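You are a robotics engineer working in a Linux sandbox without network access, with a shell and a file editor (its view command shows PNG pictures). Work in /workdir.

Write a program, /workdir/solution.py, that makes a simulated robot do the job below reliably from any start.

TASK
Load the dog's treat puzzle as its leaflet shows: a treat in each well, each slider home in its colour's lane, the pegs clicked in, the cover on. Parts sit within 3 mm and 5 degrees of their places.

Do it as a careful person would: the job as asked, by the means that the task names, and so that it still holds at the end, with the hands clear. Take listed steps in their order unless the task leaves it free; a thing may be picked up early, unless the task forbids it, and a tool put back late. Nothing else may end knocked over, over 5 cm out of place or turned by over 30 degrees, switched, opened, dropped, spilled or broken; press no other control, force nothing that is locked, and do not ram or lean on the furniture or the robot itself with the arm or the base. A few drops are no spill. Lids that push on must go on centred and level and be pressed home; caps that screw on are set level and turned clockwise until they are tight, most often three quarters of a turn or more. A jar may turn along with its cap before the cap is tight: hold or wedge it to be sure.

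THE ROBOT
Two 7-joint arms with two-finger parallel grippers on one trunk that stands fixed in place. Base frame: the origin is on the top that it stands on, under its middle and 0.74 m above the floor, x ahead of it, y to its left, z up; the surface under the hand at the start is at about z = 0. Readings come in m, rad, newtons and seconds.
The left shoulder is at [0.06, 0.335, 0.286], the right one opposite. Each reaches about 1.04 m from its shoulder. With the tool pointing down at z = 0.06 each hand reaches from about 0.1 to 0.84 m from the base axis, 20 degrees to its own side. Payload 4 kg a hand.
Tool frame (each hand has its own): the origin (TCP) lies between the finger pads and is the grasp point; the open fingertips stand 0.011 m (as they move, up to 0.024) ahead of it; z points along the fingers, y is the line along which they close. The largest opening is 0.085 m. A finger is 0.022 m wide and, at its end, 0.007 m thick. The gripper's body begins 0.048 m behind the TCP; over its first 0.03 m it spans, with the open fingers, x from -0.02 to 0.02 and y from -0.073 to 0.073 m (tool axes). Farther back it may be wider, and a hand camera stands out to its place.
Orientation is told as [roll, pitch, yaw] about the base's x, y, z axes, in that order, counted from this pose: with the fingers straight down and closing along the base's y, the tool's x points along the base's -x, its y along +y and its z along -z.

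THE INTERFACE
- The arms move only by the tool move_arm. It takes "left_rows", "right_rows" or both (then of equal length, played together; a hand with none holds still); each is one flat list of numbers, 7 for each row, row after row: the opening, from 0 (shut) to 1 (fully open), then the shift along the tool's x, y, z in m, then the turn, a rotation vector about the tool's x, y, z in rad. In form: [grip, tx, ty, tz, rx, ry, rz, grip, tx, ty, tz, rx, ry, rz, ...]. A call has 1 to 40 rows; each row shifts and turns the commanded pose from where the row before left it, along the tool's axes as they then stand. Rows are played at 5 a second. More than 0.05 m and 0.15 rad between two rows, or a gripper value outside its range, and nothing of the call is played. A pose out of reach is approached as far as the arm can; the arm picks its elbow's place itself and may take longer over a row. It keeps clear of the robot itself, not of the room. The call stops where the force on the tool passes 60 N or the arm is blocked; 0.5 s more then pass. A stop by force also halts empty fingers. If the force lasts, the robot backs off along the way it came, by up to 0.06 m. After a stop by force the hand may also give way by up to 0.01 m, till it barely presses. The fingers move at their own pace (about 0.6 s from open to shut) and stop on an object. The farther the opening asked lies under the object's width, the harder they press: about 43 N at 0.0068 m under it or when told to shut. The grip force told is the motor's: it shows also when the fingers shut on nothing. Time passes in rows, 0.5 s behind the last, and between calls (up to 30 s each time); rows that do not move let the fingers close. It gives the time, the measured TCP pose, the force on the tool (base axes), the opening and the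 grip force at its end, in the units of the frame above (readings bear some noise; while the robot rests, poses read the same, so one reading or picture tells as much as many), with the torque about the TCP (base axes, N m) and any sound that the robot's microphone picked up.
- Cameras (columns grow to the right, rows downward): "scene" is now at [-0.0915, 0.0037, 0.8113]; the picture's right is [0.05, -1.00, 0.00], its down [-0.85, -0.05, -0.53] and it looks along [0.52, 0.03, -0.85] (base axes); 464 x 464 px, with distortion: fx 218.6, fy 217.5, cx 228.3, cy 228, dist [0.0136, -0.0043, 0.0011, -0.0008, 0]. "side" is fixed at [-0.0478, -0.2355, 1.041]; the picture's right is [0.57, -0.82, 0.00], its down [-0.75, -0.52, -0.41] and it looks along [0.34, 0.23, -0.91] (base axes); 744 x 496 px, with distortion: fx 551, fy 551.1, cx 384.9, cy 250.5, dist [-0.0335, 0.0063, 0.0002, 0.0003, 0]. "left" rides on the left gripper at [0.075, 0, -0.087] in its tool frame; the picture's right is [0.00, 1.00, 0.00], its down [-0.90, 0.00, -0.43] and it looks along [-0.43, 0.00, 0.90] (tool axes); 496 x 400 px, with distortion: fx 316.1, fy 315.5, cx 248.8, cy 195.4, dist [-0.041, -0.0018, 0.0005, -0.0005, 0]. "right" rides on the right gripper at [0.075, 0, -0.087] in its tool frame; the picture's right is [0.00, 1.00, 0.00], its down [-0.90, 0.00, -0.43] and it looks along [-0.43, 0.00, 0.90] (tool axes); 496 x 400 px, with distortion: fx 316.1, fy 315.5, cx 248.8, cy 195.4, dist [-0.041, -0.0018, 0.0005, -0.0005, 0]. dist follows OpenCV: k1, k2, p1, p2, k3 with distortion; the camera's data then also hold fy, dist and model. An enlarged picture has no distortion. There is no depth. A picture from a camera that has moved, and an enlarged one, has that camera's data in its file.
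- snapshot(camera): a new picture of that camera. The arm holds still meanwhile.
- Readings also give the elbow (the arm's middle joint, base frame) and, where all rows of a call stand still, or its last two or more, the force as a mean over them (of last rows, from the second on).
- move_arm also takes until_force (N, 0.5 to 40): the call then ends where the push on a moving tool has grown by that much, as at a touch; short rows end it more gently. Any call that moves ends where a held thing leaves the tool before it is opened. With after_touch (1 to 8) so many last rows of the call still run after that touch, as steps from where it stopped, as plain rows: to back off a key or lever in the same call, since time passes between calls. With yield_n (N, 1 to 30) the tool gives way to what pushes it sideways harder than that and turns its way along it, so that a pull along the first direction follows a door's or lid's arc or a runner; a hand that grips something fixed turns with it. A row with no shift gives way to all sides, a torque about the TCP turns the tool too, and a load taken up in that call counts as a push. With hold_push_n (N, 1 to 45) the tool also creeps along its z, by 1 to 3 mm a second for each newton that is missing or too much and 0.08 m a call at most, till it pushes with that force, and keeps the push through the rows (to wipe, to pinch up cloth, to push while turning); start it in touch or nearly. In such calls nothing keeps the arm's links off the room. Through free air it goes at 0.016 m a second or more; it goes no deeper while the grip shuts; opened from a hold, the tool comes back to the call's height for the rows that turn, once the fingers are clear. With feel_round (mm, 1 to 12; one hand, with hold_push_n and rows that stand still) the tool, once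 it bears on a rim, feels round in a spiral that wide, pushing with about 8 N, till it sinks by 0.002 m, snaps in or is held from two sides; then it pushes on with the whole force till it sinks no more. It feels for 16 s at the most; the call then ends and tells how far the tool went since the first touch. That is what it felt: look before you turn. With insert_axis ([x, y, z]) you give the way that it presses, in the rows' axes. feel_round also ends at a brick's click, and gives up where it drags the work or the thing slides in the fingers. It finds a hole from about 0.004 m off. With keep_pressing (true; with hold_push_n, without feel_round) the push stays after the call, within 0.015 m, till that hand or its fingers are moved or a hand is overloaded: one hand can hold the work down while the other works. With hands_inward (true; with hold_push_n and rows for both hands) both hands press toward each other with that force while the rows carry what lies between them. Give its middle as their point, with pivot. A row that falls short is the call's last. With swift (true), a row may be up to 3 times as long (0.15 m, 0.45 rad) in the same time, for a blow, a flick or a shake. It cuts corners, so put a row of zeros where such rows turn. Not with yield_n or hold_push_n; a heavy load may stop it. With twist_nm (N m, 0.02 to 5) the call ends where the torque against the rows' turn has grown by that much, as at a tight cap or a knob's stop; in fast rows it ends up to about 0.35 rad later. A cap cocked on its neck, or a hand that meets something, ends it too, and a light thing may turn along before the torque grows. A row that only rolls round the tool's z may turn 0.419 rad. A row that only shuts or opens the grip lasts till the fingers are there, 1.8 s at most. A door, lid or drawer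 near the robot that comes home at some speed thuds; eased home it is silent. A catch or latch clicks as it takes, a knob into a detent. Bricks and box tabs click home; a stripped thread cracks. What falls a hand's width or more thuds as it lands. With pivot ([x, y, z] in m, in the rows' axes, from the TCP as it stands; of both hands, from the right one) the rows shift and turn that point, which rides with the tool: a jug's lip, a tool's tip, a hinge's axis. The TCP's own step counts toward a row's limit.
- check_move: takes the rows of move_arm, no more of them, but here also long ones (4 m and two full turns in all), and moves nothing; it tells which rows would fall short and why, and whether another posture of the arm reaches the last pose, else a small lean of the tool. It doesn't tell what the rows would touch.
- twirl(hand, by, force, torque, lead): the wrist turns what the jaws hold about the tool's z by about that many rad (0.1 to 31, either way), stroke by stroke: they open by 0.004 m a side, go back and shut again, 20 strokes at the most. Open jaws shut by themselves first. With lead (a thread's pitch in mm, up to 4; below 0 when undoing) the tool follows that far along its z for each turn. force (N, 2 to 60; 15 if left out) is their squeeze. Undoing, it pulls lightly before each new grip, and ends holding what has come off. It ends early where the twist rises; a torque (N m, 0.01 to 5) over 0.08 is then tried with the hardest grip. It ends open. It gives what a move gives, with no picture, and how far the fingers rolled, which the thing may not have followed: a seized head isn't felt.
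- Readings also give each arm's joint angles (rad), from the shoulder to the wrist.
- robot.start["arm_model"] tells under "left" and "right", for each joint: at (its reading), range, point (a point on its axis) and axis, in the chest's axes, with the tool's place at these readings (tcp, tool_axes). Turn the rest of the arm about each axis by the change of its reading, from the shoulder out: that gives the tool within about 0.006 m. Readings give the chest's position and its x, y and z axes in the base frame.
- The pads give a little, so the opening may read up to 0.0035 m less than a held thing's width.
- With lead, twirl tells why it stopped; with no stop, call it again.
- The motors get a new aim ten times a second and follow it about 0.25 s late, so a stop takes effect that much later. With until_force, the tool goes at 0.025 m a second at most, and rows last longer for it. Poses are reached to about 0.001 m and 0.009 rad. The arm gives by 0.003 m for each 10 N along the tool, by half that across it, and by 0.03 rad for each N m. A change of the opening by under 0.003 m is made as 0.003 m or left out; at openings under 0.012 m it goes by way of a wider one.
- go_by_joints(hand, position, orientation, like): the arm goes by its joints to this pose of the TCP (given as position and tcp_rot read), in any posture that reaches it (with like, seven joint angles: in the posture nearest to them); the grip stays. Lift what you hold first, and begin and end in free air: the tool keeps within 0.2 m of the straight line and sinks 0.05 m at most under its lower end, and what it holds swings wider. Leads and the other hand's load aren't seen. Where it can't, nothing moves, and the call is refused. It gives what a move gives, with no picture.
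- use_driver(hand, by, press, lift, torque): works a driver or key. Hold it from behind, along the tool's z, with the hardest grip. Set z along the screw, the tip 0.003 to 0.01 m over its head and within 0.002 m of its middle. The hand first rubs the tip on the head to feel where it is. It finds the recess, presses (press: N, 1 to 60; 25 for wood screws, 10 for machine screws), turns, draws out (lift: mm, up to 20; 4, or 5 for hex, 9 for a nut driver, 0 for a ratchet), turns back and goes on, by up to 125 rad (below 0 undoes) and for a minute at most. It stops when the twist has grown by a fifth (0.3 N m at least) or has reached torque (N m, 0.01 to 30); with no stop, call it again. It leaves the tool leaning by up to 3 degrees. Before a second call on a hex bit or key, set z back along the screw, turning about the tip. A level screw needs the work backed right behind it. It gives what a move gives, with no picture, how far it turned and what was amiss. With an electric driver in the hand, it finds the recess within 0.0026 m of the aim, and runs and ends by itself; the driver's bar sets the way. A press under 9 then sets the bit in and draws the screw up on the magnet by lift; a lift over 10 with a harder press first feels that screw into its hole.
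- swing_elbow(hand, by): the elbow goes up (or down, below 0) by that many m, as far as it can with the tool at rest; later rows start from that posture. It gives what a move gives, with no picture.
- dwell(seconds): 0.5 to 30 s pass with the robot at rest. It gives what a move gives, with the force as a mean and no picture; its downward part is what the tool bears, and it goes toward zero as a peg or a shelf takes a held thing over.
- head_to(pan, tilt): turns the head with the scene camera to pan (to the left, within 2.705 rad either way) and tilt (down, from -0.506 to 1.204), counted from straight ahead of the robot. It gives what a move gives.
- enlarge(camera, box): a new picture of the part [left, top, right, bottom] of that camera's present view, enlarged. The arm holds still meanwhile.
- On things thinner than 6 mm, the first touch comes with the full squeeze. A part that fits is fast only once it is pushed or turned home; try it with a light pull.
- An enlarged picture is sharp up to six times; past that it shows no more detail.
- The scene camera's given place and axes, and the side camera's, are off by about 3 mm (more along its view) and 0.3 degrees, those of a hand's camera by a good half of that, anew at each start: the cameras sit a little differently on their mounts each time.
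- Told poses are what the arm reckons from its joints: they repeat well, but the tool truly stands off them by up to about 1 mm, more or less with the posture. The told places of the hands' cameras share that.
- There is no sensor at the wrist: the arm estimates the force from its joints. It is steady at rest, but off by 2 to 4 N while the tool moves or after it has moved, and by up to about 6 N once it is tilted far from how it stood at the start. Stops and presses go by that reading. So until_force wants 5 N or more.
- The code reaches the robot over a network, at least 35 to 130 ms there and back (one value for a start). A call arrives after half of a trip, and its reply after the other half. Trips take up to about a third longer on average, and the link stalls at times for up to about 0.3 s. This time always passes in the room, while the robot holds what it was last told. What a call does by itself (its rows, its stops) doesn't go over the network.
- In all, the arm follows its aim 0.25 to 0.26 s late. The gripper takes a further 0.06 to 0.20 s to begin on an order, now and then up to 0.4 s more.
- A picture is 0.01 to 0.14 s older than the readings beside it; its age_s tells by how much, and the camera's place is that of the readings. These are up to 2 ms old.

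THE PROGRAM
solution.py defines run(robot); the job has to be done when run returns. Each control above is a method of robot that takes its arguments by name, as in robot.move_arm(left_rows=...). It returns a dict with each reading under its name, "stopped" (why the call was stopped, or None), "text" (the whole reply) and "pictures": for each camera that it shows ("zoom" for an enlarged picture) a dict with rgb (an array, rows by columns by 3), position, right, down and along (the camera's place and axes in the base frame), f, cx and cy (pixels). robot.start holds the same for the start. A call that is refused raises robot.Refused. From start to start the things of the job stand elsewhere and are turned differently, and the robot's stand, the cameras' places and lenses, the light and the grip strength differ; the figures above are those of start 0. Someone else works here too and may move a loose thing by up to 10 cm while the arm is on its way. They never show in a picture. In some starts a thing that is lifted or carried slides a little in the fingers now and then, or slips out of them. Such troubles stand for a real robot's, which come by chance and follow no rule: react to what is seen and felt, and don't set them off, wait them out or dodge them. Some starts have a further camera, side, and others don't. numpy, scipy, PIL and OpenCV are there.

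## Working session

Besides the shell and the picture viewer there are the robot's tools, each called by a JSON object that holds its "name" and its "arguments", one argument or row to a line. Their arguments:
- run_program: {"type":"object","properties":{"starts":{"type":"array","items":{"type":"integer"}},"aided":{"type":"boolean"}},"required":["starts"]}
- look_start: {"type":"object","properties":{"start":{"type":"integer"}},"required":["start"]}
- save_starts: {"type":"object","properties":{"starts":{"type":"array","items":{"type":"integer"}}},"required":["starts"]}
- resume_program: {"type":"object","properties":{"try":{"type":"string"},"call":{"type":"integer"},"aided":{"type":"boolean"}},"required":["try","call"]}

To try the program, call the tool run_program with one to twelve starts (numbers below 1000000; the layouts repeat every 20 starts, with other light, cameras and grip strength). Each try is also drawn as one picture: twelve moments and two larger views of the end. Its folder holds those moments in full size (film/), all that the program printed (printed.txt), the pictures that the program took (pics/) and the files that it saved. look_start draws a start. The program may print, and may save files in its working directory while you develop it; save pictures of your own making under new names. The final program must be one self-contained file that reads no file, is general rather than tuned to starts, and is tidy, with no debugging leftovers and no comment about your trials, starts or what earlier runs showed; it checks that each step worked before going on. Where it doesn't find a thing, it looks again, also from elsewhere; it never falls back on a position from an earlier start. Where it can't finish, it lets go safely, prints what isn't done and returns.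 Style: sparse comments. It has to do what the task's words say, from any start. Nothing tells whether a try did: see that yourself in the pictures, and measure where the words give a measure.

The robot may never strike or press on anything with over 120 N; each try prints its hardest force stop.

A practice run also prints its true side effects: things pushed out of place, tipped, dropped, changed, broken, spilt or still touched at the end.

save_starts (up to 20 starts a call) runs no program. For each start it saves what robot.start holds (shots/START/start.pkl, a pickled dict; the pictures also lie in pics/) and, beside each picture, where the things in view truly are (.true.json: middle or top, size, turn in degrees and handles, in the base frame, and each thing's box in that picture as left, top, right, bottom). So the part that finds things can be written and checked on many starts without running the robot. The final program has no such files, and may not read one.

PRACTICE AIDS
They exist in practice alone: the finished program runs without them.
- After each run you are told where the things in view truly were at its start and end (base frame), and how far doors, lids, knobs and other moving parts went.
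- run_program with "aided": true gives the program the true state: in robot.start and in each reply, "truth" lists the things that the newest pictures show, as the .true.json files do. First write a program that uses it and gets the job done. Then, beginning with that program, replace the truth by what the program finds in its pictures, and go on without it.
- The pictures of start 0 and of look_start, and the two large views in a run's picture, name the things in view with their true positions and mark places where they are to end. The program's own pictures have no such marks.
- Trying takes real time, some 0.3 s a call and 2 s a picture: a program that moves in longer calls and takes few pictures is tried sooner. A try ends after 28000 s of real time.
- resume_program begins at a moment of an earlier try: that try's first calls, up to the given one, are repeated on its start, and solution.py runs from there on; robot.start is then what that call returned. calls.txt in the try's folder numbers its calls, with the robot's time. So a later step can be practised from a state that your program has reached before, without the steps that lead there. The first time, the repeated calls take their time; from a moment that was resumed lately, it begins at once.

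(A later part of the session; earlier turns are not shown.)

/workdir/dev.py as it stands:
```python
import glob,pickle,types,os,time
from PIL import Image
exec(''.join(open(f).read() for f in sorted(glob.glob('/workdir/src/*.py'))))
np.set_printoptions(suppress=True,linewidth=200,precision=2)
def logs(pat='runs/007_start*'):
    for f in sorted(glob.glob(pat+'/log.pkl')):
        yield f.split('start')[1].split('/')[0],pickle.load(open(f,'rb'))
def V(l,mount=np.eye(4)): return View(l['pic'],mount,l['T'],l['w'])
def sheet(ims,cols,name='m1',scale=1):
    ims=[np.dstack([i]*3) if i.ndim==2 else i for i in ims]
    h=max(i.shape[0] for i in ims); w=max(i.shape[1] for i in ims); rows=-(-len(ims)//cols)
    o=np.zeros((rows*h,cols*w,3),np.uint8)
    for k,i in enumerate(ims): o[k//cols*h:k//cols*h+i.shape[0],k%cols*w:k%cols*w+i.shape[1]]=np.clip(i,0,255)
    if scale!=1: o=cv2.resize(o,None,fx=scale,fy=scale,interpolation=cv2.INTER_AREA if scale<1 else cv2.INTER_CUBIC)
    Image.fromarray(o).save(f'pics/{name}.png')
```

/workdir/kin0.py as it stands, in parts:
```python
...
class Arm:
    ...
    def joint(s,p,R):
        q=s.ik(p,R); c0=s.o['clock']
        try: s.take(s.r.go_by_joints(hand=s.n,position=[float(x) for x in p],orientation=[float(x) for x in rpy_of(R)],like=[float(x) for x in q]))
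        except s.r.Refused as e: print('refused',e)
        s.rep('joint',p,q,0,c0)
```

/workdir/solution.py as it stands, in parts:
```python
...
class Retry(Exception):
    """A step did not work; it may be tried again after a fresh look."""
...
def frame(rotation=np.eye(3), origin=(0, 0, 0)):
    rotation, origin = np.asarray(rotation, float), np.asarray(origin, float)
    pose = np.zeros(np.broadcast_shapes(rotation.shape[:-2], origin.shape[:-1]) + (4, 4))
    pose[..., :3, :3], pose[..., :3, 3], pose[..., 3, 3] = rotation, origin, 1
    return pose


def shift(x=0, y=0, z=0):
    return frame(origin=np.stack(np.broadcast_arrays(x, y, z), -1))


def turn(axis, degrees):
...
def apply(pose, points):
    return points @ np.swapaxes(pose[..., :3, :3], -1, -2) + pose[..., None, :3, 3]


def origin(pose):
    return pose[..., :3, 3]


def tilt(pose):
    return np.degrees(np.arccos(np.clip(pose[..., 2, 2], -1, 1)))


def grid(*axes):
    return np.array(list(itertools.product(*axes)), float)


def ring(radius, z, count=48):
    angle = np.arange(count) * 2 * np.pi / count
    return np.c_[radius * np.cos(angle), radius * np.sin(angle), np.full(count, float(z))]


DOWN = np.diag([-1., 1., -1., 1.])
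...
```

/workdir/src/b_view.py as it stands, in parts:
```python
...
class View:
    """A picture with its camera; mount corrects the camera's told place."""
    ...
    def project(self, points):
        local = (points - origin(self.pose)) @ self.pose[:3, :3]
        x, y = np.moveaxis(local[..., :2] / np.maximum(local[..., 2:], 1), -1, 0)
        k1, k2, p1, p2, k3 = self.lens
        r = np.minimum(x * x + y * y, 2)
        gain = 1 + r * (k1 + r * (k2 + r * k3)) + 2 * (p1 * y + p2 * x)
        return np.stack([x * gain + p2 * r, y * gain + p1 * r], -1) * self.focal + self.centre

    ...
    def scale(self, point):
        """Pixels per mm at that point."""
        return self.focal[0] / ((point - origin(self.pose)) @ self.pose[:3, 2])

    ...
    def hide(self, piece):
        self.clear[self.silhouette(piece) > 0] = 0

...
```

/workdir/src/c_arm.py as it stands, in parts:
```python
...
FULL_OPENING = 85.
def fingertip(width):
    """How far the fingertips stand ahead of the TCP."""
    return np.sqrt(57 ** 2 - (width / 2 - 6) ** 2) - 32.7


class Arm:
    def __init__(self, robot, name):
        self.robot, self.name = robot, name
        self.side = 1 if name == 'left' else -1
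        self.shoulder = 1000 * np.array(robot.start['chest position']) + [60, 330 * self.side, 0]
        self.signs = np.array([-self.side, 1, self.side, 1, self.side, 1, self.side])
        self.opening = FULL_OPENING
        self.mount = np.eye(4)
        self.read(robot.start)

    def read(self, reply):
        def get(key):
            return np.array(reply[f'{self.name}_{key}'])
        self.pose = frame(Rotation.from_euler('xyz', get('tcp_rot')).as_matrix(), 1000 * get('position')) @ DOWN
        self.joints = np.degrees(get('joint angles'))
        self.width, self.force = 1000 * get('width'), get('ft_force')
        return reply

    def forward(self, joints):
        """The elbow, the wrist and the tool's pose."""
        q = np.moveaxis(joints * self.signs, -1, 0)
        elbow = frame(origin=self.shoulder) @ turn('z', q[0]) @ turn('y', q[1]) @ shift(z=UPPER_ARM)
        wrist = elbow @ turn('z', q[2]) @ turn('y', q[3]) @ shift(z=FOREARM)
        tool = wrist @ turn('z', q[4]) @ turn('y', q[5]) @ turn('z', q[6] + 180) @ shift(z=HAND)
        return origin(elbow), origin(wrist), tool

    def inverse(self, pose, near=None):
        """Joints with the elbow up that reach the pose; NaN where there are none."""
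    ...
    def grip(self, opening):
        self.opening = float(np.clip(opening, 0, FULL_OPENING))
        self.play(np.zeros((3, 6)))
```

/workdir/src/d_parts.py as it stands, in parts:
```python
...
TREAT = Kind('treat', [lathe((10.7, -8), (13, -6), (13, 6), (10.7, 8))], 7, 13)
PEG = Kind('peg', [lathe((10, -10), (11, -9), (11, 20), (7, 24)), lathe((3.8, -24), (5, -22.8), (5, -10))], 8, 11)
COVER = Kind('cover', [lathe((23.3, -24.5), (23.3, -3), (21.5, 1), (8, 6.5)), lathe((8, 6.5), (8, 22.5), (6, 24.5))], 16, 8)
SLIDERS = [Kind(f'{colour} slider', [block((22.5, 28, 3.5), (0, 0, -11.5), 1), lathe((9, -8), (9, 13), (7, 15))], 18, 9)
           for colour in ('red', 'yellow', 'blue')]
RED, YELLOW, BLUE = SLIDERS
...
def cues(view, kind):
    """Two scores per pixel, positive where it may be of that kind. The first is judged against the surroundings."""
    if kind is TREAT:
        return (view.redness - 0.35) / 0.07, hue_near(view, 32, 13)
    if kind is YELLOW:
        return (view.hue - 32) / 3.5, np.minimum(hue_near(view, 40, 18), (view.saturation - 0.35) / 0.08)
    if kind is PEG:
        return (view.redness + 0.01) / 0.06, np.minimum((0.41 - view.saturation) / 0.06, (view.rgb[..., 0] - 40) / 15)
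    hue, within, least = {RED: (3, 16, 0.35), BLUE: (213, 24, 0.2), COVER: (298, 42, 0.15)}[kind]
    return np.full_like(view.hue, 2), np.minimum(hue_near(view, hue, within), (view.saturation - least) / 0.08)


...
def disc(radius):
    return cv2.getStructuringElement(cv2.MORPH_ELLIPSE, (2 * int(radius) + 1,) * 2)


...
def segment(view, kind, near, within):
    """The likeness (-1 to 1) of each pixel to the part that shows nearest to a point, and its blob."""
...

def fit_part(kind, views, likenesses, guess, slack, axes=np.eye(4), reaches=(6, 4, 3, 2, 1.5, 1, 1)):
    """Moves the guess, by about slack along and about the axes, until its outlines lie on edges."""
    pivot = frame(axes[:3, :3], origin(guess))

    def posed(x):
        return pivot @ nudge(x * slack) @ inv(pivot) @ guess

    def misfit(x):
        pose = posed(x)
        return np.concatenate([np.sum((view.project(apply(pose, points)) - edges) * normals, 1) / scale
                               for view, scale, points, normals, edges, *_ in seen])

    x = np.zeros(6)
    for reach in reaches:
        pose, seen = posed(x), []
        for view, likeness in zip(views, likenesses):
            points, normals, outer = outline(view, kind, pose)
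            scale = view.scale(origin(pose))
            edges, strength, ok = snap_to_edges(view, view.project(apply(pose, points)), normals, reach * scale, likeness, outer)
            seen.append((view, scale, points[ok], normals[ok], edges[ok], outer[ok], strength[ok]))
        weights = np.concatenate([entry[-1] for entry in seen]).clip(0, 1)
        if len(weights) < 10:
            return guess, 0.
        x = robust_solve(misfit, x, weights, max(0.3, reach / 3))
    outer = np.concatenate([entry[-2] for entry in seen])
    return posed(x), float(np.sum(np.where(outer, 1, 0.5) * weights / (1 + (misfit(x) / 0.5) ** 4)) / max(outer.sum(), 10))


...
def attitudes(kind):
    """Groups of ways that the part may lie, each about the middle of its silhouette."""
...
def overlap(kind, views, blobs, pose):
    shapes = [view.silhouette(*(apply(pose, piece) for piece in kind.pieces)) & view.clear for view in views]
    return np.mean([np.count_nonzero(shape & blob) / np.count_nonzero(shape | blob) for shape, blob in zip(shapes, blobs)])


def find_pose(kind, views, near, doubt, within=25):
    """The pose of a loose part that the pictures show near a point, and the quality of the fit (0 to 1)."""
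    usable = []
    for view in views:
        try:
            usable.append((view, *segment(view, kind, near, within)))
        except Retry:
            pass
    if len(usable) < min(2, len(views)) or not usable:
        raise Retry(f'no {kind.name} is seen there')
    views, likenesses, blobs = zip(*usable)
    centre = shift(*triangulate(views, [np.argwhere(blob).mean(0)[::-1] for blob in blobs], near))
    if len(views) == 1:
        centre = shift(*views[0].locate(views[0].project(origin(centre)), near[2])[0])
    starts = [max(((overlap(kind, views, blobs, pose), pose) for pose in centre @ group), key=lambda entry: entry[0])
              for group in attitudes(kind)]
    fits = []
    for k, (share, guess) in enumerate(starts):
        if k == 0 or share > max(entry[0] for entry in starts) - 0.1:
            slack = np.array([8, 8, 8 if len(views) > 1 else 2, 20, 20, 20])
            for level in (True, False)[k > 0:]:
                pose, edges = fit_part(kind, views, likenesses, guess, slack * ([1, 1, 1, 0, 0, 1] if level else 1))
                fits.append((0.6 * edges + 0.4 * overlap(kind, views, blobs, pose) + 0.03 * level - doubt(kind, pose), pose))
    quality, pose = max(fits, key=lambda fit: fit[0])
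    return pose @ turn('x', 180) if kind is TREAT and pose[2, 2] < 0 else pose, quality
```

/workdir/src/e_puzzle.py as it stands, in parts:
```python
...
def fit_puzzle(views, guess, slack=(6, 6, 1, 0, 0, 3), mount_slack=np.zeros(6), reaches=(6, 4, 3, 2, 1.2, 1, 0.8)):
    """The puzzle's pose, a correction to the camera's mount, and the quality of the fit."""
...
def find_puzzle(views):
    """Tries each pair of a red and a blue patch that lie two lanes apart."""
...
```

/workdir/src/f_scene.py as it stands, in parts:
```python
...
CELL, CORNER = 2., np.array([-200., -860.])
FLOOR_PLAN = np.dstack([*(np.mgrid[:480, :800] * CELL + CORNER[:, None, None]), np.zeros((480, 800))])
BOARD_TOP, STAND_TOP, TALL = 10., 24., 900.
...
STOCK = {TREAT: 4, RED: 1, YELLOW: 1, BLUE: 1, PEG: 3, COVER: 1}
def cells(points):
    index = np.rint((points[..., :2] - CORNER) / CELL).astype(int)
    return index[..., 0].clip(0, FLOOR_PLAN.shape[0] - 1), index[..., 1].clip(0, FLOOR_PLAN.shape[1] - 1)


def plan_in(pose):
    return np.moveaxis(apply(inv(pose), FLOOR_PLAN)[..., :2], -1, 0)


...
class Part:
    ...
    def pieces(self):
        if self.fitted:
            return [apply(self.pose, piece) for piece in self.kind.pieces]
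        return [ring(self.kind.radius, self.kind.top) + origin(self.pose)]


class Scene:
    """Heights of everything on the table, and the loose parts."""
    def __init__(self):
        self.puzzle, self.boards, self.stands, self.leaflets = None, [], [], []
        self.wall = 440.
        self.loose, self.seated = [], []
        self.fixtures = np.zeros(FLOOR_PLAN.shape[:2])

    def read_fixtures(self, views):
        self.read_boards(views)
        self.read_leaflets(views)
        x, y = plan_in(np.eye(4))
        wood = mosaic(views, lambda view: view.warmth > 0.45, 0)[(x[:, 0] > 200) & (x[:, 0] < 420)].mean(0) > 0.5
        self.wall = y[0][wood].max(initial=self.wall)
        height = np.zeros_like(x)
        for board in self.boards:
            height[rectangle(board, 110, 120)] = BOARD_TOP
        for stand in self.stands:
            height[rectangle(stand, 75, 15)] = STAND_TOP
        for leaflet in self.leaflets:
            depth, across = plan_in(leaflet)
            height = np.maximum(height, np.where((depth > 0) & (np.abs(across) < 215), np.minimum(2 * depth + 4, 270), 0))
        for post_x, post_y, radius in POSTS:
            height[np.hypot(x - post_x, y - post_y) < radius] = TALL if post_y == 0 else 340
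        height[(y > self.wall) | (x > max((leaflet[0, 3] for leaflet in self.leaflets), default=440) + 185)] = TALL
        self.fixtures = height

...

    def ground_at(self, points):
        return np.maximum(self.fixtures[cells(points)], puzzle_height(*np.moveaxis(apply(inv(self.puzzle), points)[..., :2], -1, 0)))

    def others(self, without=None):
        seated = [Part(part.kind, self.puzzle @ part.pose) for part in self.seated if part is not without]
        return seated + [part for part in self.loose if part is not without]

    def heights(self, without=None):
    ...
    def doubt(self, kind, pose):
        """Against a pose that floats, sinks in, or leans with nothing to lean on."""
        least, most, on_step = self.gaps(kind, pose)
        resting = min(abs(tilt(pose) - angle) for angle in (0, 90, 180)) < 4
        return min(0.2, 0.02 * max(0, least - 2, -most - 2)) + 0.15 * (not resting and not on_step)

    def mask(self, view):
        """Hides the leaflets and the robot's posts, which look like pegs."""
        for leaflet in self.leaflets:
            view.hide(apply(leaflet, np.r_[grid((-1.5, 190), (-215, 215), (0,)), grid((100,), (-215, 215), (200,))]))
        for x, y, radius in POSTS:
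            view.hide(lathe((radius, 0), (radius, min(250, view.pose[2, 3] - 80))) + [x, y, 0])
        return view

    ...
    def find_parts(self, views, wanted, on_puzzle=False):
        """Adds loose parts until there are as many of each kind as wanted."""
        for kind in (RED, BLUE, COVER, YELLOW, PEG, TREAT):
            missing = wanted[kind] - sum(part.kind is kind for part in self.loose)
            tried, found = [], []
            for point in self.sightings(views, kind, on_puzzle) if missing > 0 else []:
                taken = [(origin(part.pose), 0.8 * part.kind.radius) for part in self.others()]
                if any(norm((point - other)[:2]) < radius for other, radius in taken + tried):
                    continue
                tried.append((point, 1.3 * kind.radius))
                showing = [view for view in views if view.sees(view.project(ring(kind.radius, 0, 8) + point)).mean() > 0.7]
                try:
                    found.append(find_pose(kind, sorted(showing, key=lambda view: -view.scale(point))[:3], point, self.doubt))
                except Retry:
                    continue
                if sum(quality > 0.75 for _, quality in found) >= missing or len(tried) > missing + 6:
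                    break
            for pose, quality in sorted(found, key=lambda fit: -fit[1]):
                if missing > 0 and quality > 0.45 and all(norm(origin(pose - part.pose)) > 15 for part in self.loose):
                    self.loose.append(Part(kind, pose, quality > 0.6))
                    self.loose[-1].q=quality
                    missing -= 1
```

View /workdir/pics/m1.png

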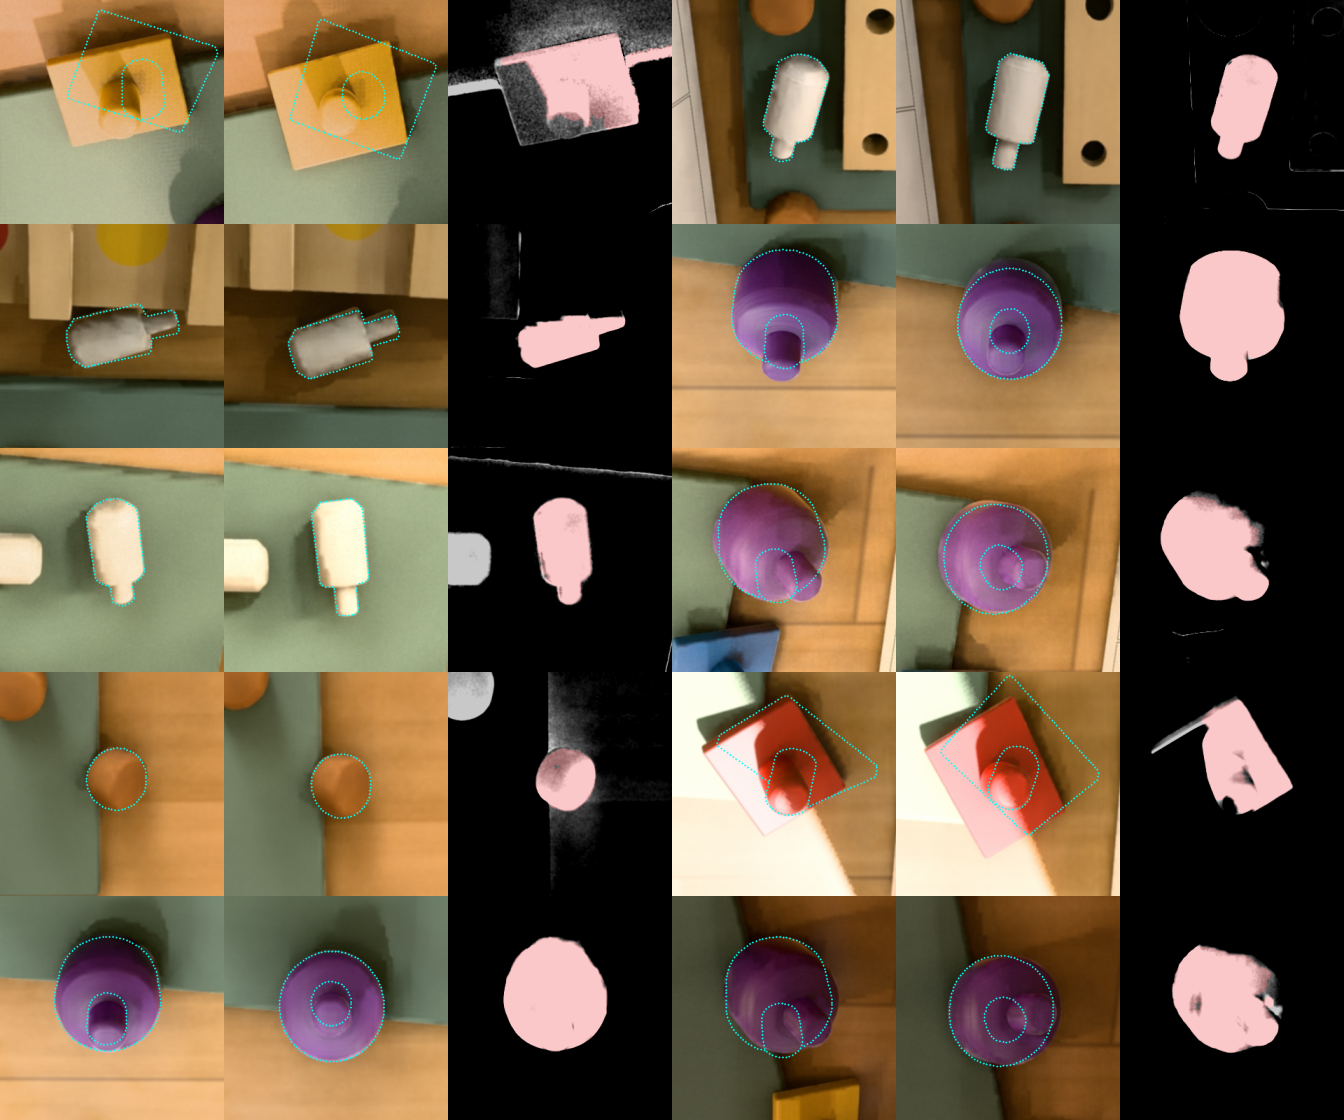

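```bash
cd /workdir
python3 - <<'E'
s=open('src/d_parts.py').read()
s=s.replace("{RED: (3, 16, 0.35), BLUE: (213, 24, 0.2), COVER: (298, 42, 0.15)}","{RED: (0, 19, 0.12), BLUE: (213, 24, 0.15), COVER: (298, 44, 0.12)}")
a=s.index("    starts = [max(((overlap")
s=s[:a]+'''    fits = []

    def attempt(guess, level):
        slack = np.array([8, 8, 8 if len(views) > 1 else 2, 20 * (not level), 20 * (not level), 20])
        pose, edges = fit_part(kind, views, likenesses, guess, slack)
        fits.append((0.6 * edges + 0.4 * overlap(kind, views, blobs, pose) + 0.05 * level - doubt(kind, pose), pose))

    ranked = [sorted(((overlap(kind, views, blobs, pose), k, pose) for pose in centre @ group), key=lambda entry: -entry[0])
              for k, group in enumerate(attitudes(kind))]
    starts = sorted((entry for group in ranked for entry in group[:3]), key=lambda entry: -entry[0])
    attempt(ranked[0][0][2], True)
    for _, k, guess in starts[:2 + 2 * effort]:
        attempt(guess, k == 0)
    random = np.random.default_rng(0)
    for _ in range(10 * effort):
        quality, best = max(fits, key=lambda fit: fit[0])
        if quality > 0.88:
            break
        k = random.integers(len(ranked) - 1)
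        guess = ranked[k][random.integers(len(ranked[k]))][2]
        attempt(frame(guess[:3, :3], origin(guess if random.random() < 0.5 else best) + random.normal(0, 3, 3) * [1, 1, 0]), k == 0)
    quality, pose = max(fits, key=lambda fit: fit[0])
    return pose, quality
'''
s=s.replace("def find_pose(kind, views, near, doubt, within=25):","def find_pose(kind, views, near, doubt, within=25, effort=4):")
s=s.replace("reaches=(6, 4, 3, 2, 1.5, 1, 1)):","reaches=(7, 5, 3.5, 2.5, 1.5, 1)):")
open('src/d_parts.py','w').write(s)
s=open('src/f_scene.py').read()
s=s.replace("point, self.doubt))","point, self.doubt, effort=0))")
s=s.replace('''    def mask(self, view):
        """Hides the leaflets and the robot's posts, which look like pegs."""
''','''    def settle(self, kind, pose):
        """Sets a pose that is nearly at rest exactly so, and spins a round part so that its y is level."""
        axis = pose[:3, 2] * (-1 if kind is TREAT and pose[2, 2] < 0 else 1)
        lean, swing = np.degrees([np.arccos(np.clip(axis[2], -1, 1)), np.arctan2(axis[1], axis[0])])
        rest = min((0, 90, 180), key=lambda angle: abs(angle - lean))
        resting = abs(rest - lean) < 4
        if kind not in SLIDERS:
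            pose = shift(*origin(pose)) @ turn('z', swing) @ turn('y', rest if resting else lean)
        elif lean < 4:
            pose = shift(*origin(pose)) @ turn('z', np.degrees(np.arctan2(pose[1, 0], pose[0, 0])))
        least, most, _ = self.gaps(kind, pose)
        drop = np.clip(0, least, most)
        return shift(z=-drop) @ pose if abs(drop) < 4 else pose

    def mask(self, view, puzzle=False):
        """Hides the leaflets and the robot's posts, which look like pegs, and if asked the puzzle's top."""
        if puzzle:
            view.hide(apply(self.puzzle, grid((-130, 130), (-87.5, 87.5), (PUZZLE_TOP,))))
''')
s=s.replace("Part(kind, pose, quality > 0.6)","Part(kind, self.settle(kind, pose), quality > 0.6)")
s=s.replace("        self.fixtures = np.zeros(FLOOR_PLAN.shape[:2])","        self.draw_fixtures()")
s=s.replace("""        self.wall = y[0][wood].max(initial=self.wall)
        height = np.zeros_like(x)
""","""        self.wall = y[0][wood].max(initial=self.wall)
        self.draw_fixtures()

    def draw_fixtures(self):
        x, y = plan_in(np.eye(4))
        height = np.zeros_like(x) if self.leaflets else np.where(x > 440, 270., 80.)
""").replace("default=440) + 185","default=470) + 185")
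s=s.replace("""    def ground_at(self, points):
""","""    def ground_at(self, points):
        if self.puzzle is None:
            return self.fixtures[cells(points)]
""")
open('src/f_scene.py','w').write(s)

s=open('src/c_arm.py').read()
s=s.replace("""        self.read(robot.start)
""","""        self.read(robot.start)
        self.camera = View(robot.start['pictures'][name])
        self.camera.pose = inv(self.pose) @ self.camera.told
""")
s+='''
    def reach(self, goal, speed=60):
        """A straight move that ends precisely."""
        for _ in range(3):
            reply = self.line(goal, speed)
            if reply['stopped']:
                raise Retry(reply['stopped'])
            if norm(origin(self.pose - goal)) < 0.3:
                break
        if norm(origin(self.pose - goal)) > 2.5:
            raise Retry(f'the {self.name} hand falls short')

    def look(self, point=None, half=50):
        """A picture from the hand: all of it, or enlarged to so many mm about a point."""
        if point is None:
            picture = self.robot.snapshot(camera=self.name)['pictures'][self.name]
        else:
            local = apply(inv(self.pose), np.array([point]))[0]
            size = np.array(self.camera.clear.shape[::-1])
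            extent = size / 2 * np.clip(2 * half * self.camera.scale(local) / size[1], 1 / 6, 0.98)
            middle = np.clip(self.camera.project(local), extent, size - extent)
            box = np.r_[np.ceil(middle - extent), np.floor(middle + extent)].astype(int).tolist()
            picture = self.robot.enlarge(camera=self.name, box=box)['pictures']['zoom']
        return View(picture, self.mount, self.pose, self.width)
'''
open('src/c_arm.py','w').write(s)
E
cat > src/g_plan.py <<'E'


# ---------------------------------------------------------------- keeping clear

def finger_points(width):
    tip = fingertip(width)
    one = np.r_[grid((-11, -4, 4, 11), (0, 7), (0,)), grid((-11, 0, 11), (0, 12), (-7, -15, -24, -33)),
                grid((-15, 0, 15), (10, 30), (-46,))] + [0, width / 2, tip]
    return np.r_[one, one * [1, -1, 1]]


BODY_POINTS = np.r_[grid((-20, 20), range(-40, 41, 20), (-48,)), grid((-20, 20), (-70, -55, 55, 70), (-65, -90)),
                    grid((-52, -35), (-25, 0, 25), (-80, -100, -122)), grid((64, 81, 98), (-14, 14), (-82, -99, -116)),
                    grid((50, 80), (-46, 0, 46), (-135, -170)), ring(38, -100, 10),
                    *(ring(48, z, 10) for z in (-150, -200, -255, -310))]
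JOINT_POINTS = 54 * np.r_[ring(1, 0, 8), ring(0.7, -0.7, 6), [[0, 0, -1]]]


class Space:
    """What an arm may not touch: the scene, grown by margins, and the other arm."""

    def __init__(self, scene, arms, without=None):
        height = scene.heights(without).astype(np.float32)
        self.tight, self.roomy, self.wide = (cv2.dilate(height, disc(margin / CELL)) for margin in (2, 6, 10))
        self.parks = {arm: park_pose(arm, scene) for arm in arms}

    @staticmethod
    def gap(heights, points):
        return (points[..., 2] - heights[cells(points)]).min(-1)

    def body_gap(self, arm, joints, poses):
        elbow, wrist, _ = arm.forward(joints)
        links = [joint[:, None] + JOINT_POINTS for joint in (elbow, (elbow + wrist) / 2, wrist)]
        points = np.concatenate([apply(poses, BODY_POINTS)] + links, 1)
        other = next(origin(pose) for key, pose in self.parks.items() if key is not arm)
        crowded = (arm.side * (points[..., 1] - other[1]) < 125) & (points[..., 2] > other[2] - 50)
        return np.where(crowded.any(-1), -1, self.gap(self.wide, points))

    def rate(self, arm, poses, widths, back=35):
        """The cost of each tool pose and of leaving it by that much; infinite where it cannot be had."""
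        costs, joints = np.full(len(poses), np.inf), arm.inverse(poses)
        away = frame(origin=back * way_out(poses)) @ poses
        backed = arm.inverse(away, joints)
        ok = np.flatnonzero(np.isfinite(joints + backed).all(1))
        poses, q = poses[ok], joints[ok]
        fingers = apply(poses, np.vstack([finger_points(width) for width in widths]))
        fingers = np.concatenate([fingers + step * way_out(poses)[:, None] for step in (0, 12)], 1)
        body = np.minimum(self.body_gap(arm, q, poses), self.body_gap(arm, backed[ok], away[ok]))
        cost = 2. * (self.gap(self.roomy, fingers) < 0.5) + np.clip(20 - body, 0, None) / 10
        cost += np.clip(np.abs(q[:, [3, 4, 5, 6]]) - [134, 120, 95, 125], 0, None).sum(1) / 15
        costs[ok] = np.where((self.gap(self.tight, fingers) >= 0.5) & (body >= 4), cost, np.inf)
        return costs, joints

    def passable(self, arm, start, end, load):
        steps = int(np.abs(end - start).max() / 1.5) + 3
        joints = np.linspace(start, end, steps)
        poses = arm.forward(joints)[2]
        tips = apply(poses, np.r_[finger_points(arm.width), load])
        gaps = np.minimum(self.body_gap(arm, joints, poses), self.gap(self.roomy, tips))
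        away = np.min([norm(origin(poses - poses[k]), axis=1) for k in (0, -1)], 0)
        return (gaps >= np.minimum(min(gaps[0], gaps[-1], 4) - 3 + 0.15 * away, 15)).all()

    def route(self, arm, goal, load):
        """Joint waypoints to the goal."""
        stops = [[], []]
        for end, joints in zip(stops, (arm.joints, goal)):
            pose = arm.forward(joints)[2]
            x, y, z = origin(pose)
            end += [arm.inverse(shift(z=lift) @ pose, joints) for lift in (40, 100, 180)]
            for height in (130, 220, 340):
                upright = arm.inverse(shift(np.clip(x, 290, 340), np.clip(y, -330, 280), height) @ turn('z', 180) @ DOWN)
                end += [np.r_[upright[:6], np.clip(roll, -150, 150)] for roll in {joints[6], joints[6] + joints[4]}]
        nodes = [arm.joints, goal] + stops[0] + stops[1]
        valid = [k for k in range(2, len(nodes)) if np.isfinite(nodes[k]).all()]
        paths = [(0, *via, 1) for count in (0, 1, 2) for via in itertools.permutations(valid, count)]
        paths.sort(key=lambda path: sum(10 + norm(nodes[a] - nodes[b]) for a, b in zip(path, path[1:])))
        known = {}
        for path in paths:
            for leg in zip(path, path[1:]):
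                if leg not in known:
                    known[leg] = self.passable(arm, nodes[leg[0]], nodes[leg[1]], load)
                if not known[leg]:
                    break
            else:
                return [nodes[k] for k in path[1:]]
        raise Retry(f'the {arm.name} arm has no free way')


def park_pose(arm, scene):
    return shift(330, scene.wall - 105 if arm.side > 0 else -470, 330) @ turn('z', 90 * arm.side) @ DOWN


def way_out(poses):
    """The direction nearest to up that keeps a part between the pads."""
    closing = poses[..., :3, 1]
    way = np.array([0, 0, 1.]) - closing * closing[..., 2:]
    return way / (norm(way, axis=-1, keepdims=True) + 1e-9)


def grasps(kind):
    """Tool poses in the part's frame, their costs, and which of them can put the part into the puzzle."""
    def low(lean):
        return 11 * np.sin(np.radians(abs(lean)))

    # Lean about the closing axis, where the pads cross the part's axis, how far the tips go past it, cost.
    if kind is PEG:
        ways = [(lean, 4, 0, abs(lean + 42) / 10) for lean in (-35, -42, -50)] + [(0, 5, 0, 0), (-20, 6, 0, 0.5)]
        ways += [(lean - 90, 8, (9 - low(lean)) / np.cos(np.radians(lean)), abs(lean) / 15) for lean in range(-30, 31, 15)]
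    elif kind is TREAT:
        ways = [(lean, max(0.5, low(lean) - 6), 0, abs(lean) / 7) for lean in (0, 12, -12, 24, -24, 36, -36, 48, -48)]
    else:
        ways = [(lean, (9.5 if kind is COVER else -0.5) + 0.8 * low(lean), 0, abs(lean) / 7) for lean in (0, 12, -12, 24, -24, 34, -34)]
    spin, lean, height, depth, cost = np.array([(spin, *way) for spin in range(0, 360, 15) for way in ways]).T
    poses = turn('z', spin) @ shift(z=height) @ turn('y', lean) @ DOWN @ shift(z=depth - fingertip(2 * kind.grip_radius))
    if kind in SLIDERS:
        cost = cost + 3 * np.abs(np.cos(np.radians(spin)))
    return poses, cost, np.abs(lean) <= (50 if kind is PEG else 24)
E
cat > src/h_work.py <<'E'


# ---------------------------------------------------------------- looking and handling

SPINS = turn('z', np.arange(0, 360, 15))
NOTHING = np.zeros((0, 3))


class Hold:
    """A part in a hand; pose is the part's in the tool's frame."""

    def __init__(self, arm, part):
        self.arm, self.part, self.kind = arm, part, part.kind
        self.pose, self.width = inv(arm.pose) @ part.pose, arm.width

    def place(self):
        return self.arm.pose @ self.pose


class Bench:
    def __init__(self, robot):
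        self.robot, self.scene = robot, Scene()
        self.arms = self.left, self.right = Arm(robot, 'left'), Arm(robot, 'right')
        self.hold = None

    def space(self, without=None):
        return Space(self.scene, self.arms, without)

    def travel(self, arm, pose, joints=None):
        goal = arm.inverse(pose, joints)
        if np.isnan(goal).any():
            raise Retry(f'the {arm.name} arm does not reach there')
        load = apply(self.hold.pose, self.hold.kind.points[::4]) if self.hold and self.hold.arm is arm else NOTHING
        route = self.space().route(arm, goal, load)
        for stop in route:
            stopped = arm.swing(stop, pose if stop is route[-1] else arm.forward(stop)[2])['stopped']
            self.check_hold()
            if stopped:
                raise Retry(stopped)

    def park(self, arm):
        pose = park_pose(arm, self.scene)
        if norm(origin(pose - arm.pose)) > 10:
            self.travel(arm, pose)

    def use(self, arm):
        self.park(self.right if arm is self.left else self.left)

    def nearer_arm(self, point):
        return self.left if point[1] > self.scene.wall - 600 else self.right

    def wake(self):
        for arm in self.arms:
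            arm.line(shift(-20, 0, max(0, 350 - arm.pose[2, 3])) @ arm.pose)
        for arm in sorted(self.arms, key=lambda arm: -abs(arm.pose[1, 3])):
            joints = arm.inverse(shift(340, 280 * arm.side, 350) @ turn('z', 180) @ DOWN)
            joints[6] = np.clip(arm.joints[6], -140, 140)
            arm.swing(joints, arm.forward(joints)[2])

    def overview(self, x=330):
        """Pictures of the whole table, from the hands."""
        views = []
        for arm, stops in ((self.right, (-405, -155)), (self.left, (345, 95, -125))):
            self.use(arm)
            arm.grip(FULL_OPENING)
            for y in stops:
                self.travel(arm, shift(x, y, 330) @ turn('z', 90 * arm.side) @ DOWN)
                views.append((arm, arm.look()))
        return views

    def calibrate(self, arm):
        """Finds how the hand's camera really sits, from the puzzle seen all round."""
        self.use(arm)
        x, y, _ = origin(self.scene.puzzle)
        views = []
        for roll, height in list(zip((-135, -45, 45, 135), (200, 140, 200, 140)))[::1 if arm.joints[6] < 0 else -1]:
            for z in (height, 260):
                joints = arm.inverse(shift(min(x, 350), y, z) @ turn('z', 180) @ DOWN)
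                if np.isfinite(joints).all():
                    joints[6] = roll
                    self.travel(arm, arm.forward(joints)[2], joints)
                    views.append(arm.look())
                    break
        guess = find_puzzle(views)
        pose, mount, quality = fit_puzzle(views, shift(z=-guess[2, 3]) @ guess, (6, 6, 0.1, 0, 0, 3), np.array([2, 2, 3, .2, .2, .2]))
        note('calibrate', arm.name, origin(pose), origin(mount), quality)
        if quality < 0.5:
            raise Retry('the puzzle is not seen well')
        arm.mount, self.scene.puzzle = arm.mount @ mount, pose

    def survey(self, wanted, first=False, x=330):
        taken = self.overview(x)
        views = [view for _, view in taken]
        found = find_puzzle(views)
        self.scene.puzzle = shift(z=-found[2, 3]) @ found
        self.scene.read_fixtures(views)
        if first:
            for arm in self.arms:
                self.calibrate(arm)
            for arm, view in taken:
                view.pose = view.told @ arm.mount
            self.scene.read_fixtures(views)
        self.scene.loose = []
        self.scene.find_parts([self.scene.mask(view) for view in views], wanted)
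        note('survey', [(p.kind.name, origin(p.pose).round().tolist(), round(tilt(p.pose)), round(p.q, 2)) for p in self.scene.loose])

    def vantages(self, arm, point, without=None, count=3):
        """Tool poses that show the point from different sides."""
        space = self.space(without)
        x, y, z, yaw = grid(range(-180, 181, 30), range(-180, 181, 30), (150, 210), range(0, 360, 45)).T
        poses = shift(point[0] + x, point[1] + y, z) @ turn('z', yaw) @ DOWN
        pixels = arm.camera.project(apply(inv(poses), point[None])[:, 0])
        sight = origin(poses @ arm.camera.pose) - point
        slant = np.degrees(np.arctan2(norm(sight[:, :2], axis=1), sight[:, 2]))
        keep = (np.abs(pixels - [248, 150]) < [160, 75]).all(1) & (slant > 10) & (slant < 38)
        poses, sight, slant = poses[keep], sight[keep], slant[keep]
        costs, joints = space.rate(arm, poses, (FULL_OPENING,), 0)
        line = point + sight[:, None] / sight[:, None, 2:] * np.arange(4, 120, 4)[:, None]
        costs += np.abs(slant - 30) / 8 + 3 * (space.gap(space.wide, line) < 0) + poses[:, 2, 3] / 100
        ways, chosen, last = sight / norm(sight, axis=1, keepdims=True), [], arm.joints
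        for _ in range(count):
            total = costs + np.nan_to_num(np.abs(joints - last).max(1)) / 60
            for other in chosen:
                total += 12 * np.clip(0.8 - norm(ways - ways[other], axis=1), 0, None)
            if np.isfinite(total).any():
                chosen.append(total.argmin())
                last = joints[chosen[-1]]
        return poses[chosen]

    def views_of(self, point, half, without=None, count=3):
        arm = self.nearer_arm(point)
        self.use(arm)
        if arm.opening < FULL_OPENING:
            arm.grip(FULL_OPENING)
        views = []
        for pose in self.vantages(arm, point, without, count):
            self.travel(arm, pose)
            views.append(arm.look(point, half))
        return views

    def inspect(self, part):
        """Measures a loose part's pose from close by."""
        near = origin(part.pose)
        beside = np.any(np.abs(apply(inv(self.scene.puzzle), near[None])[0, :2]) > [130, 87.5])
        views = [self.scene.mask(view, beside) for view in self.views_of(near, part.kind.radius + 30, part)]
        pose, quality = find_pose(part.kind, views, near, self.scene.doubt)
        note('inspect', part.kind.name, origin(pose), tilt(pose), quality, views=views, kind=part.kind, pose=pose)
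        if quality < 0.6:
            raise Retry(f'the {part.kind.name} is not seen well')
        part.pose, part.fitted = self.scene.settle(part.kind, pose), True

    def options(self, space, kind, pose, tight=True):
        """For each arm and grasp: its cost, the joints, and the opening to come in with."""
        tools, costs, _ = grasps(kind)
        width, found = 2 * kind.grip_radius, {}
        for arm in self.arms:
            rated = [space.rate(arm, pose @ tools, (width, width + room)) for room in (18, 8)[:1 + tight]]
            table = np.array([cost + 2 * k for k, (cost, _) in enumerate(rated)])
            steep = np.abs((pose @ tools)[:, 2, 1])
            found[arm] = table.min(0) + costs + 3 * steep + np.where(steep > 0.55, np.inf, 0), rated[0][1], width + 18 - 10 * table.argmin(0)
        return found

    def best_move(self, space, kind, options, goals, prices, final):
        """The cheapest arm, grasp and goal for one carry."""
        tools, _, fit = grasps(kind)
        width, best = 2 * kind.grip_radius, (np.inf,)
        for arm, (costs, joints, openings) in options.items():
            costs = np.where(fit | (not final), costs, np.inf)
            for k in np.argsort(costs)[:30]:
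                if costs[k] >= best[0]:
                    break
                there, q = space.rate(arm, goals @ tools[k], (width, width + 7))
                total = costs[k] + there + prices + np.nan_to_num(np.abs(q - joints[k]).max(1)) / 150
                if total.min() < best[0]:
                    best = total.min(), arm, tools[k], openings[k], total.argmin()
        return best

    def free_spots(self, space, part):
        """Level places with room around them, the handiest first."""
        height = self.scene.heights(part).astype(np.float32)
        level = cv2.dilate(height, disc((part.kind.radius + 6) / CELL)) == cv2.erode(height, disc((part.kind.radius + 6) / CELL))
        roomy = cv2.dilate(height, disc((part.kind.radius + 24) / CELL)) <= np.minimum(height + 10, BOARD_TOP)
        x, y = plan_in(np.eye(4))
        good = (level & roomy & (x > 140) & (x < 460) & (y > self.scene.wall - 1100))[::8, ::8]
        places = (FLOOR_PLAN + height[..., None] * [0, 0, 1])[::8, ::8][good]
        order = norm(places - origin(part.pose), axis=1) + norm(places - origin(self.scene.puzzle), axis=1)
        spots = []
        for place in places[np.argsort(order)]:
            if all(norm(place - other) > 35 for other in spots):
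                spots.append(place)
        return spots[:20]

    def plan_restage(self, space, part, options, goals, prices, limit):
        """A carry to a free spot from which the part is easy to put in."""
        kind, best = part.kind, (limit,)
        rest = turn('y', 90) if kind is PEG else np.eye(4)
        rest = shift(z=0.7 - apply(rest, kind.points)[:, 2].min()) @ rest
        for spot in self.free_spots(space, part):
            lying = shift(*spot) @ SPINS[::2] @ rest
            onward = [self.best_move(space, kind, self.options(space, kind, pose, False), goals, prices, True)[0]
                      for pose in (lying if kind is PEG else lying[:1])]
            if np.isfinite(onward).any():
                spun = SPINS[::12] if kind is PEG else np.eye(4)[None]
                stages = (lying[:, None] @ spun).reshape(-1, 4, 4)
                cost, *move = self.best_move(space, kind, options, stages, np.resize(np.repeat(onward, len(spun)), len(stages)), False)
                if cost < best[0]:
                    best = cost, *move[:3], stages[move[3]]
                if best[0] < options_floor(options) + prices.min() + 2.5:
                    break
        return best

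    def check_hold(self):
        hold = self.hold
        if hold and hold.arm.width < hold.width - 4:
            hold.part.pose, hold.part.fitted, self.hold = hold.place(), False, None
            raise Retry(f'the {hold.kind.name} slipped out')

    def pick(self, arm, part, tool, opening):
        kind = part.kind
        self.use(arm)
        arm.grip(opening)
        target = part.pose @ tool
        self.travel(arm, shift(*35 * way_out(target)) @ target)
        view = self.scene.mask(arm.look(origin(part.pose), kind.radius + 20))
        likeness, _ = segment(view, kind, origin(part.pose), 10)
        pose, quality = fit_part(kind, [view], [likeness], part.pose, np.array([3, 3, 0.3, 0, 0, 2]), reaches=(5, 3, 2, 1))
        note('pregrasp', origin(pose - part.pose), quality, views=[view], kind=kind, pose=pose)
        if quality < 0.4 or norm(origin(pose - part.pose)) > 6:
            raise Retry(f'the {kind.name} is not where it was')
        part.pose = shift(*origin(pose - part.pose)) @ part.pose
        target = part.pose @ tool
        arm.line(shift(*18 * way_out(target)) @ target)
        if arm.line(target, 25, until_force=12)['stopped'] and norm(origin(arm.pose - target)) > 2:
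            raise Retry(f'the hand met something beside the {kind.name}')
        arm.reach(target, 20)
        arm.grip(2 * kind.grip_radius - 7)
        note('gripped', arm.width, arm.force, origin(arm.pose - target))
        if abs(arm.width + 1 - 2 * kind.grip_radius) > 3.5:
            arm.grip(opening)
            raise Retry(f'the {kind.name} is not gripped well')
        self.hold = Hold(arm, part)
        self.hold.pose = inv(tool)
        self.scene.loose.remove(part)
        arm.line(shift(z=12) @ arm.pose, 30)
        arm.line(shift(z=33) @ arm.pose)
        self.check_hold()
        self.measure_hold()

    def measure_hold(self):
        hold = self.hold
        view = hold.arm.look(origin(hold.place()), hold.kind.radius + 12)
        likeness, _ = segment(view, hold.kind, origin(hold.place()), 10)
        slack = np.array([3, 0.5, 2, 1, 8, 8 if hold.kind in SLIDERS else 1])
        pose, quality = fit_part(hold.kind, [view], [likeness], hold.place(), slack, hold.arm.pose, (5, 3, 2, 1, 0.7))
        change = inv(hold.arm.pose) @ pose @ inv(hold.pose)
        note('hold', origin(inv(hold.arm.pose) @ pose - hold.pose), np.degrees(Rotation.from_matrix(change[:3, :3]).as_rotvec()), quality, views=[view], kind=hold.kind, pose=pose)
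        if quality > 0.4:
            hold.pose = inv(hold.arm.pose) @ pose

    def tool_for(self, goal):
        """The tool pose that brings the held part to the goal."""
        return goal @ inv(self.hold.pose)

    def release(self, room=7, rise=35):
        hold, self.hold = self.hold, None
        hold.part.pose = hold.arm.pose @ hold.pose
        hold.arm.grip(2 * hold.kind.grip_radius + room)
        hold.arm.line(shift(*rise * way_out(hold.arm.pose)) @ hold.arm.pose, 50)

    def put_down(self, goal):
        arm, part = self.hold.arm, self.hold.part
        self.travel(arm, shift(z=30) @ self.tool_for(goal))
        arm.line(shift(z=10) @ self.tool_for(goal))
        arm.line(self.tool_for(goal), 15, until_force=8)
        self.release()
        self.scene.loose.append(part)

    def refit_puzzle(self, arm):
        """Measures the puzzle's pose from where the hand is."""
        view = arm.look()
        for part in self.scene.others():
            view.hide(np.vstack(part.pieces()))
        if self.hold:
            for piece in self.hold.kind.pieces:
                view.hide(apply(self.hold.place(), 1.05 * piece))
        pose, _, quality = fit_puzzle([view], self.scene.puzzle, (4, 4, 0.3, 0, 0, 2), reaches=(4, 3, 2, 1.2, 0.8))
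        note('puzzle', origin(inv(self.scene.puzzle) @ pose), quality, views=[view], pose=pose)
        if quality < 0.4:
            raise Retry('the puzzle is not where it was')
        self.scene.puzzle = shift(z=-pose[2, 3]) @ pose
        return pose

    def fetch(self, part, seats, prices):
        """Picks the part up so that it can go to one of the seats (puzzle frame), and returns that seat."""
        for attempt in range(3):
            self.inspect(part)
            space, goals = self.space(part), self.scene.puzzle @ seats
            options = self.options(space, part.kind, part.pose)
            direct = self.best_move(space, part.kind, options, goals, prices, True)
            staged = (np.inf,)
            if direct[0] > prices.min() + 5 and (attempt == 0 or np.isinf(direct[0])):
                staged = self.plan_restage(space, part, options, goals, prices, direct[0] + options_floor(options) - 2)
            note('plan', direct[0], staged[0])
            if len(staged) > 1:
                self.pick(staged[1], part, staged[2], staged[3])
                self.put_down(staged[4])
            elif np.isfinite(direct[0]):
                self.pick(direct[1], part, direct[2], direct[3])
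                return seats[direct[4]]
            else:
                break
        raise Retry(f'no way to take the {part.kind.name} is found')

    def hover(self, seat, height):
        """Carries the part over its seat, and returns the seat as seen from there."""
        arm = self.hold.arm
        self.travel(arm, shift(z=height) @ self.tool_for(self.scene.puzzle @ seat))
        puzzle = self.refit_puzzle(arm)
        self.measure_hold()
        return puzzle @ seat


def options_floor(options):
    return min(costs.min() for costs, _, _ in options.values())
E
cat > dev_hooks.py <<'E'


import pickle, time
LOG=[]; BENCH=[]
np.set_printoptions(suppress=True,linewidth=200,precision=2)
_View_init=View.__init__
def _init(self,picture,mount=np.eye(4),tool=None,width=0.):
    _View_init(self,picture,mount,tool,width); self.raw=(picture,mount,tool,width)
View.__init__=_init
def note(tag,*a,views=(),kind=None,pose=None):
    line=tag+' '+' '.join(f'{x:.2f}' if isinstance(x,float) else str(x) for x in a)
    open('notes.txt','a').write(line+'\n')
    if views:
        sc=BENCH[0].scene if BENCH else None
        LOG.append(dict(tag=tag,line=line,raw=[v.raw for v in views],clear=[np.packbits(v.clear) for v in views],kind=kind and kind.name,pose=pose,puzzle=sc and sc.puzzle,
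            scene=sc and dict(boards=sc.boards,stands=sc.stands,leaflets=sc.leaflets,wall=sc.wall)))
def save_log(): pickle.dump(LOG,open('log.pkl','wb'))
E
cat > dev_t1.py <<'E'

import traceback
def run(robot):
    B=Bench(robot); BENCH.append(B); S=B.scene
    try:
        B.wake(); B.survey(STOCK,True)
        for k,(x,y) in enumerate(WELLS):
            part=[p for p in S.loose if p.kind is TREAT][0]
            zs=np.array([27.5,32.5,39,42,45]); seats=(shift(x,y,zs)[:,None]@SPINS).reshape(-1,4,4); prices=np.repeat((zs-27.5)/6,24)
            seat=B.fetch(part,seats,prices); A=B.hold.arm; note('seat',origin(seat))
            goal=B.hover(seat,50-seat[2,3]+20)
            T=B.tool_for(goal); A.reach(shift(z=49-seat[2,3])@T); o=A.line(T,20,until_force=8); note('down',o['stopped'],origin(A.pose-T),A.force)
            B.release()
            v=A.look(origin(goal),35); note('well',views=[v],pose=goal)
        for kind,x in zip(SLIDERS,LANES):
            part=[p for p in S.loose if p.kind is kind][0]
            seats=shift(x,DOT_Y,41.3)@SPINS[::12]
            seat=B.fetch(part,seats,np.zeros(2)); A=B.hold.arm
            goal=B.hover(seat,30); T=B.tool_for(goal); A.reach(shift(z=15)@T)
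            goal=B.refit_puzzle(A)@seat; B.measure_hold(); T=B.tool_for(goal); A.reach(shift(z=14)@T)
            o=A.line(T,15,until_force=8); note('down',o['stopped'],origin(A.pose-T),A.force)
            B.release(8,0.1)
            lane=S.puzzle[:3,1]; T=A.pose
            A.line(shift(*-26*lane)@T); A.grip(0)
            for d in (30,60,70,74,78,79):
                o=A.line(shift(*d*lane)@T,20,until_force=15); note('push',d,o['stopped'],(origin(A.pose-T)@lane),A.force@S.puzzle[:3,:3],o['text'][-80:] if 'click' in o['text'] else '')
            A.line(shift(*-3*lane)@A.pose); A.line(shift(z=40)@A.pose); S.seated.append(Part(kind,shift(x,WELL_Y,41)))
    except Exception: note(traceback.format_exc())
    save_log()
E
cat > mk.sh <<'E'
#!/bin/bash
cd /workdir; cat src/*.py dev_hooks.py $1 > solution.py; python3 -m pyflakes solution.py 2>/dev/null | grep -v redefinition | head; python3 -m py_compile solution.py
E
chmod +x mk.sh; ./mk.sh dev_t1.py
```

```text
(no output)
```

{"name": "run_program", "arguments": {
  "starts": [47],
  "aided": true
}}

```text
start 47: the program ran to its end; ended at 297 s after 155 calls; force stops 0; side effects: none; picture: runs/008_start47/film.png
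truly, at the start (base frame, m): treat puzzle middle [0.397, 0.037, 0.019], turned -89.0 degrees; round dog treat middle [0.237, 0.386, 0.018], turned -17.0 degrees; round dog treat middle [0.311, 0.32, 0.018], turned 172.0 degrees; round dog treat middle [0.336, 0.247, 0.018], turned -16.0 degrees; round dog treat middle [0.284, 0.411, 0.018], turned -47.0 degrees; red slider middle [0.327, -0.25, 0.025], turned -47.0 degrees; yellow slider middle [0.244, -0.351, 0.022], turned 60.0 degrees; blue slider middle [0.397, -0.333, 0.025], turned 152.0 degrees; round cover middle [0.402, -0.155, 0.035], turned 108.0 degrees; locking peg middle [0.339, 0.386, 0.021], turned 112.0 degrees; locking peg middle [0.443, 0.355, 0.021], turned 47.0 degrees; locking peg middle [0.364, 0.334, 0.021], turned -17.0 degrees; oil lamp leaflet middle [0.619, -0.2, 0.133], turned -90.0 degrees; treat board middle [0.349, 0.315, 0.012], turned -86.0 degrees; treat puzzle leaflet middle [0.622, 0.286, 0.133], turned -90.0 degrees; slider board middle [0.345, -0.225, 0.005], turned -90.0 degrees
truly, at the end (base frame, m): treat puzzle middle [0.397, 0.037, 0.019], turned -89.0 degrees; round dog treat middle [0.443, -0.056, 0.015], turned -18.0 degrees; round dog treat middle [0.436, 0.133, 0.015], turned 121.0 degrees; round dog treat middle [0.439, 0.009, 0.015], turned -55.0 degrees; round dog treat middle [0.444, 0.07, 0.015], turned -40.0 degrees; red slider middle [0.327, -0.25, 0.025], turned -47.0 degrees; yellow slider middle [0.244, -0.351, 0.022], turned 60.0 degrees; blue slider middle [0.397, -0.333, 0.025], turned 152.0 degrees; round cover middle [0.402, -0.155, 0.035], turned 108.0 degrees; locking peg middle [0.337, 0.385, 0.021], turned -162.0 degrees; locking peg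 middle [0.443, 0.356, 0.021], turned 134.0 degrees; locking peg middle [0.363, 0.33, 0.021], turned -106.0 degrees; slider board middle [0.345, -0.225, 0.005], turned -90.0 degrees; oil lamp leaflet middle [0.619, -0.2, 0.133], turned -90.0 degrees; treat puzzle leaflet middle [0.622, 0.286, 0.133], turned -90.0 degrees; treat board middle [0.349, 0.315, 0.012], turned -86.0 degrees
```

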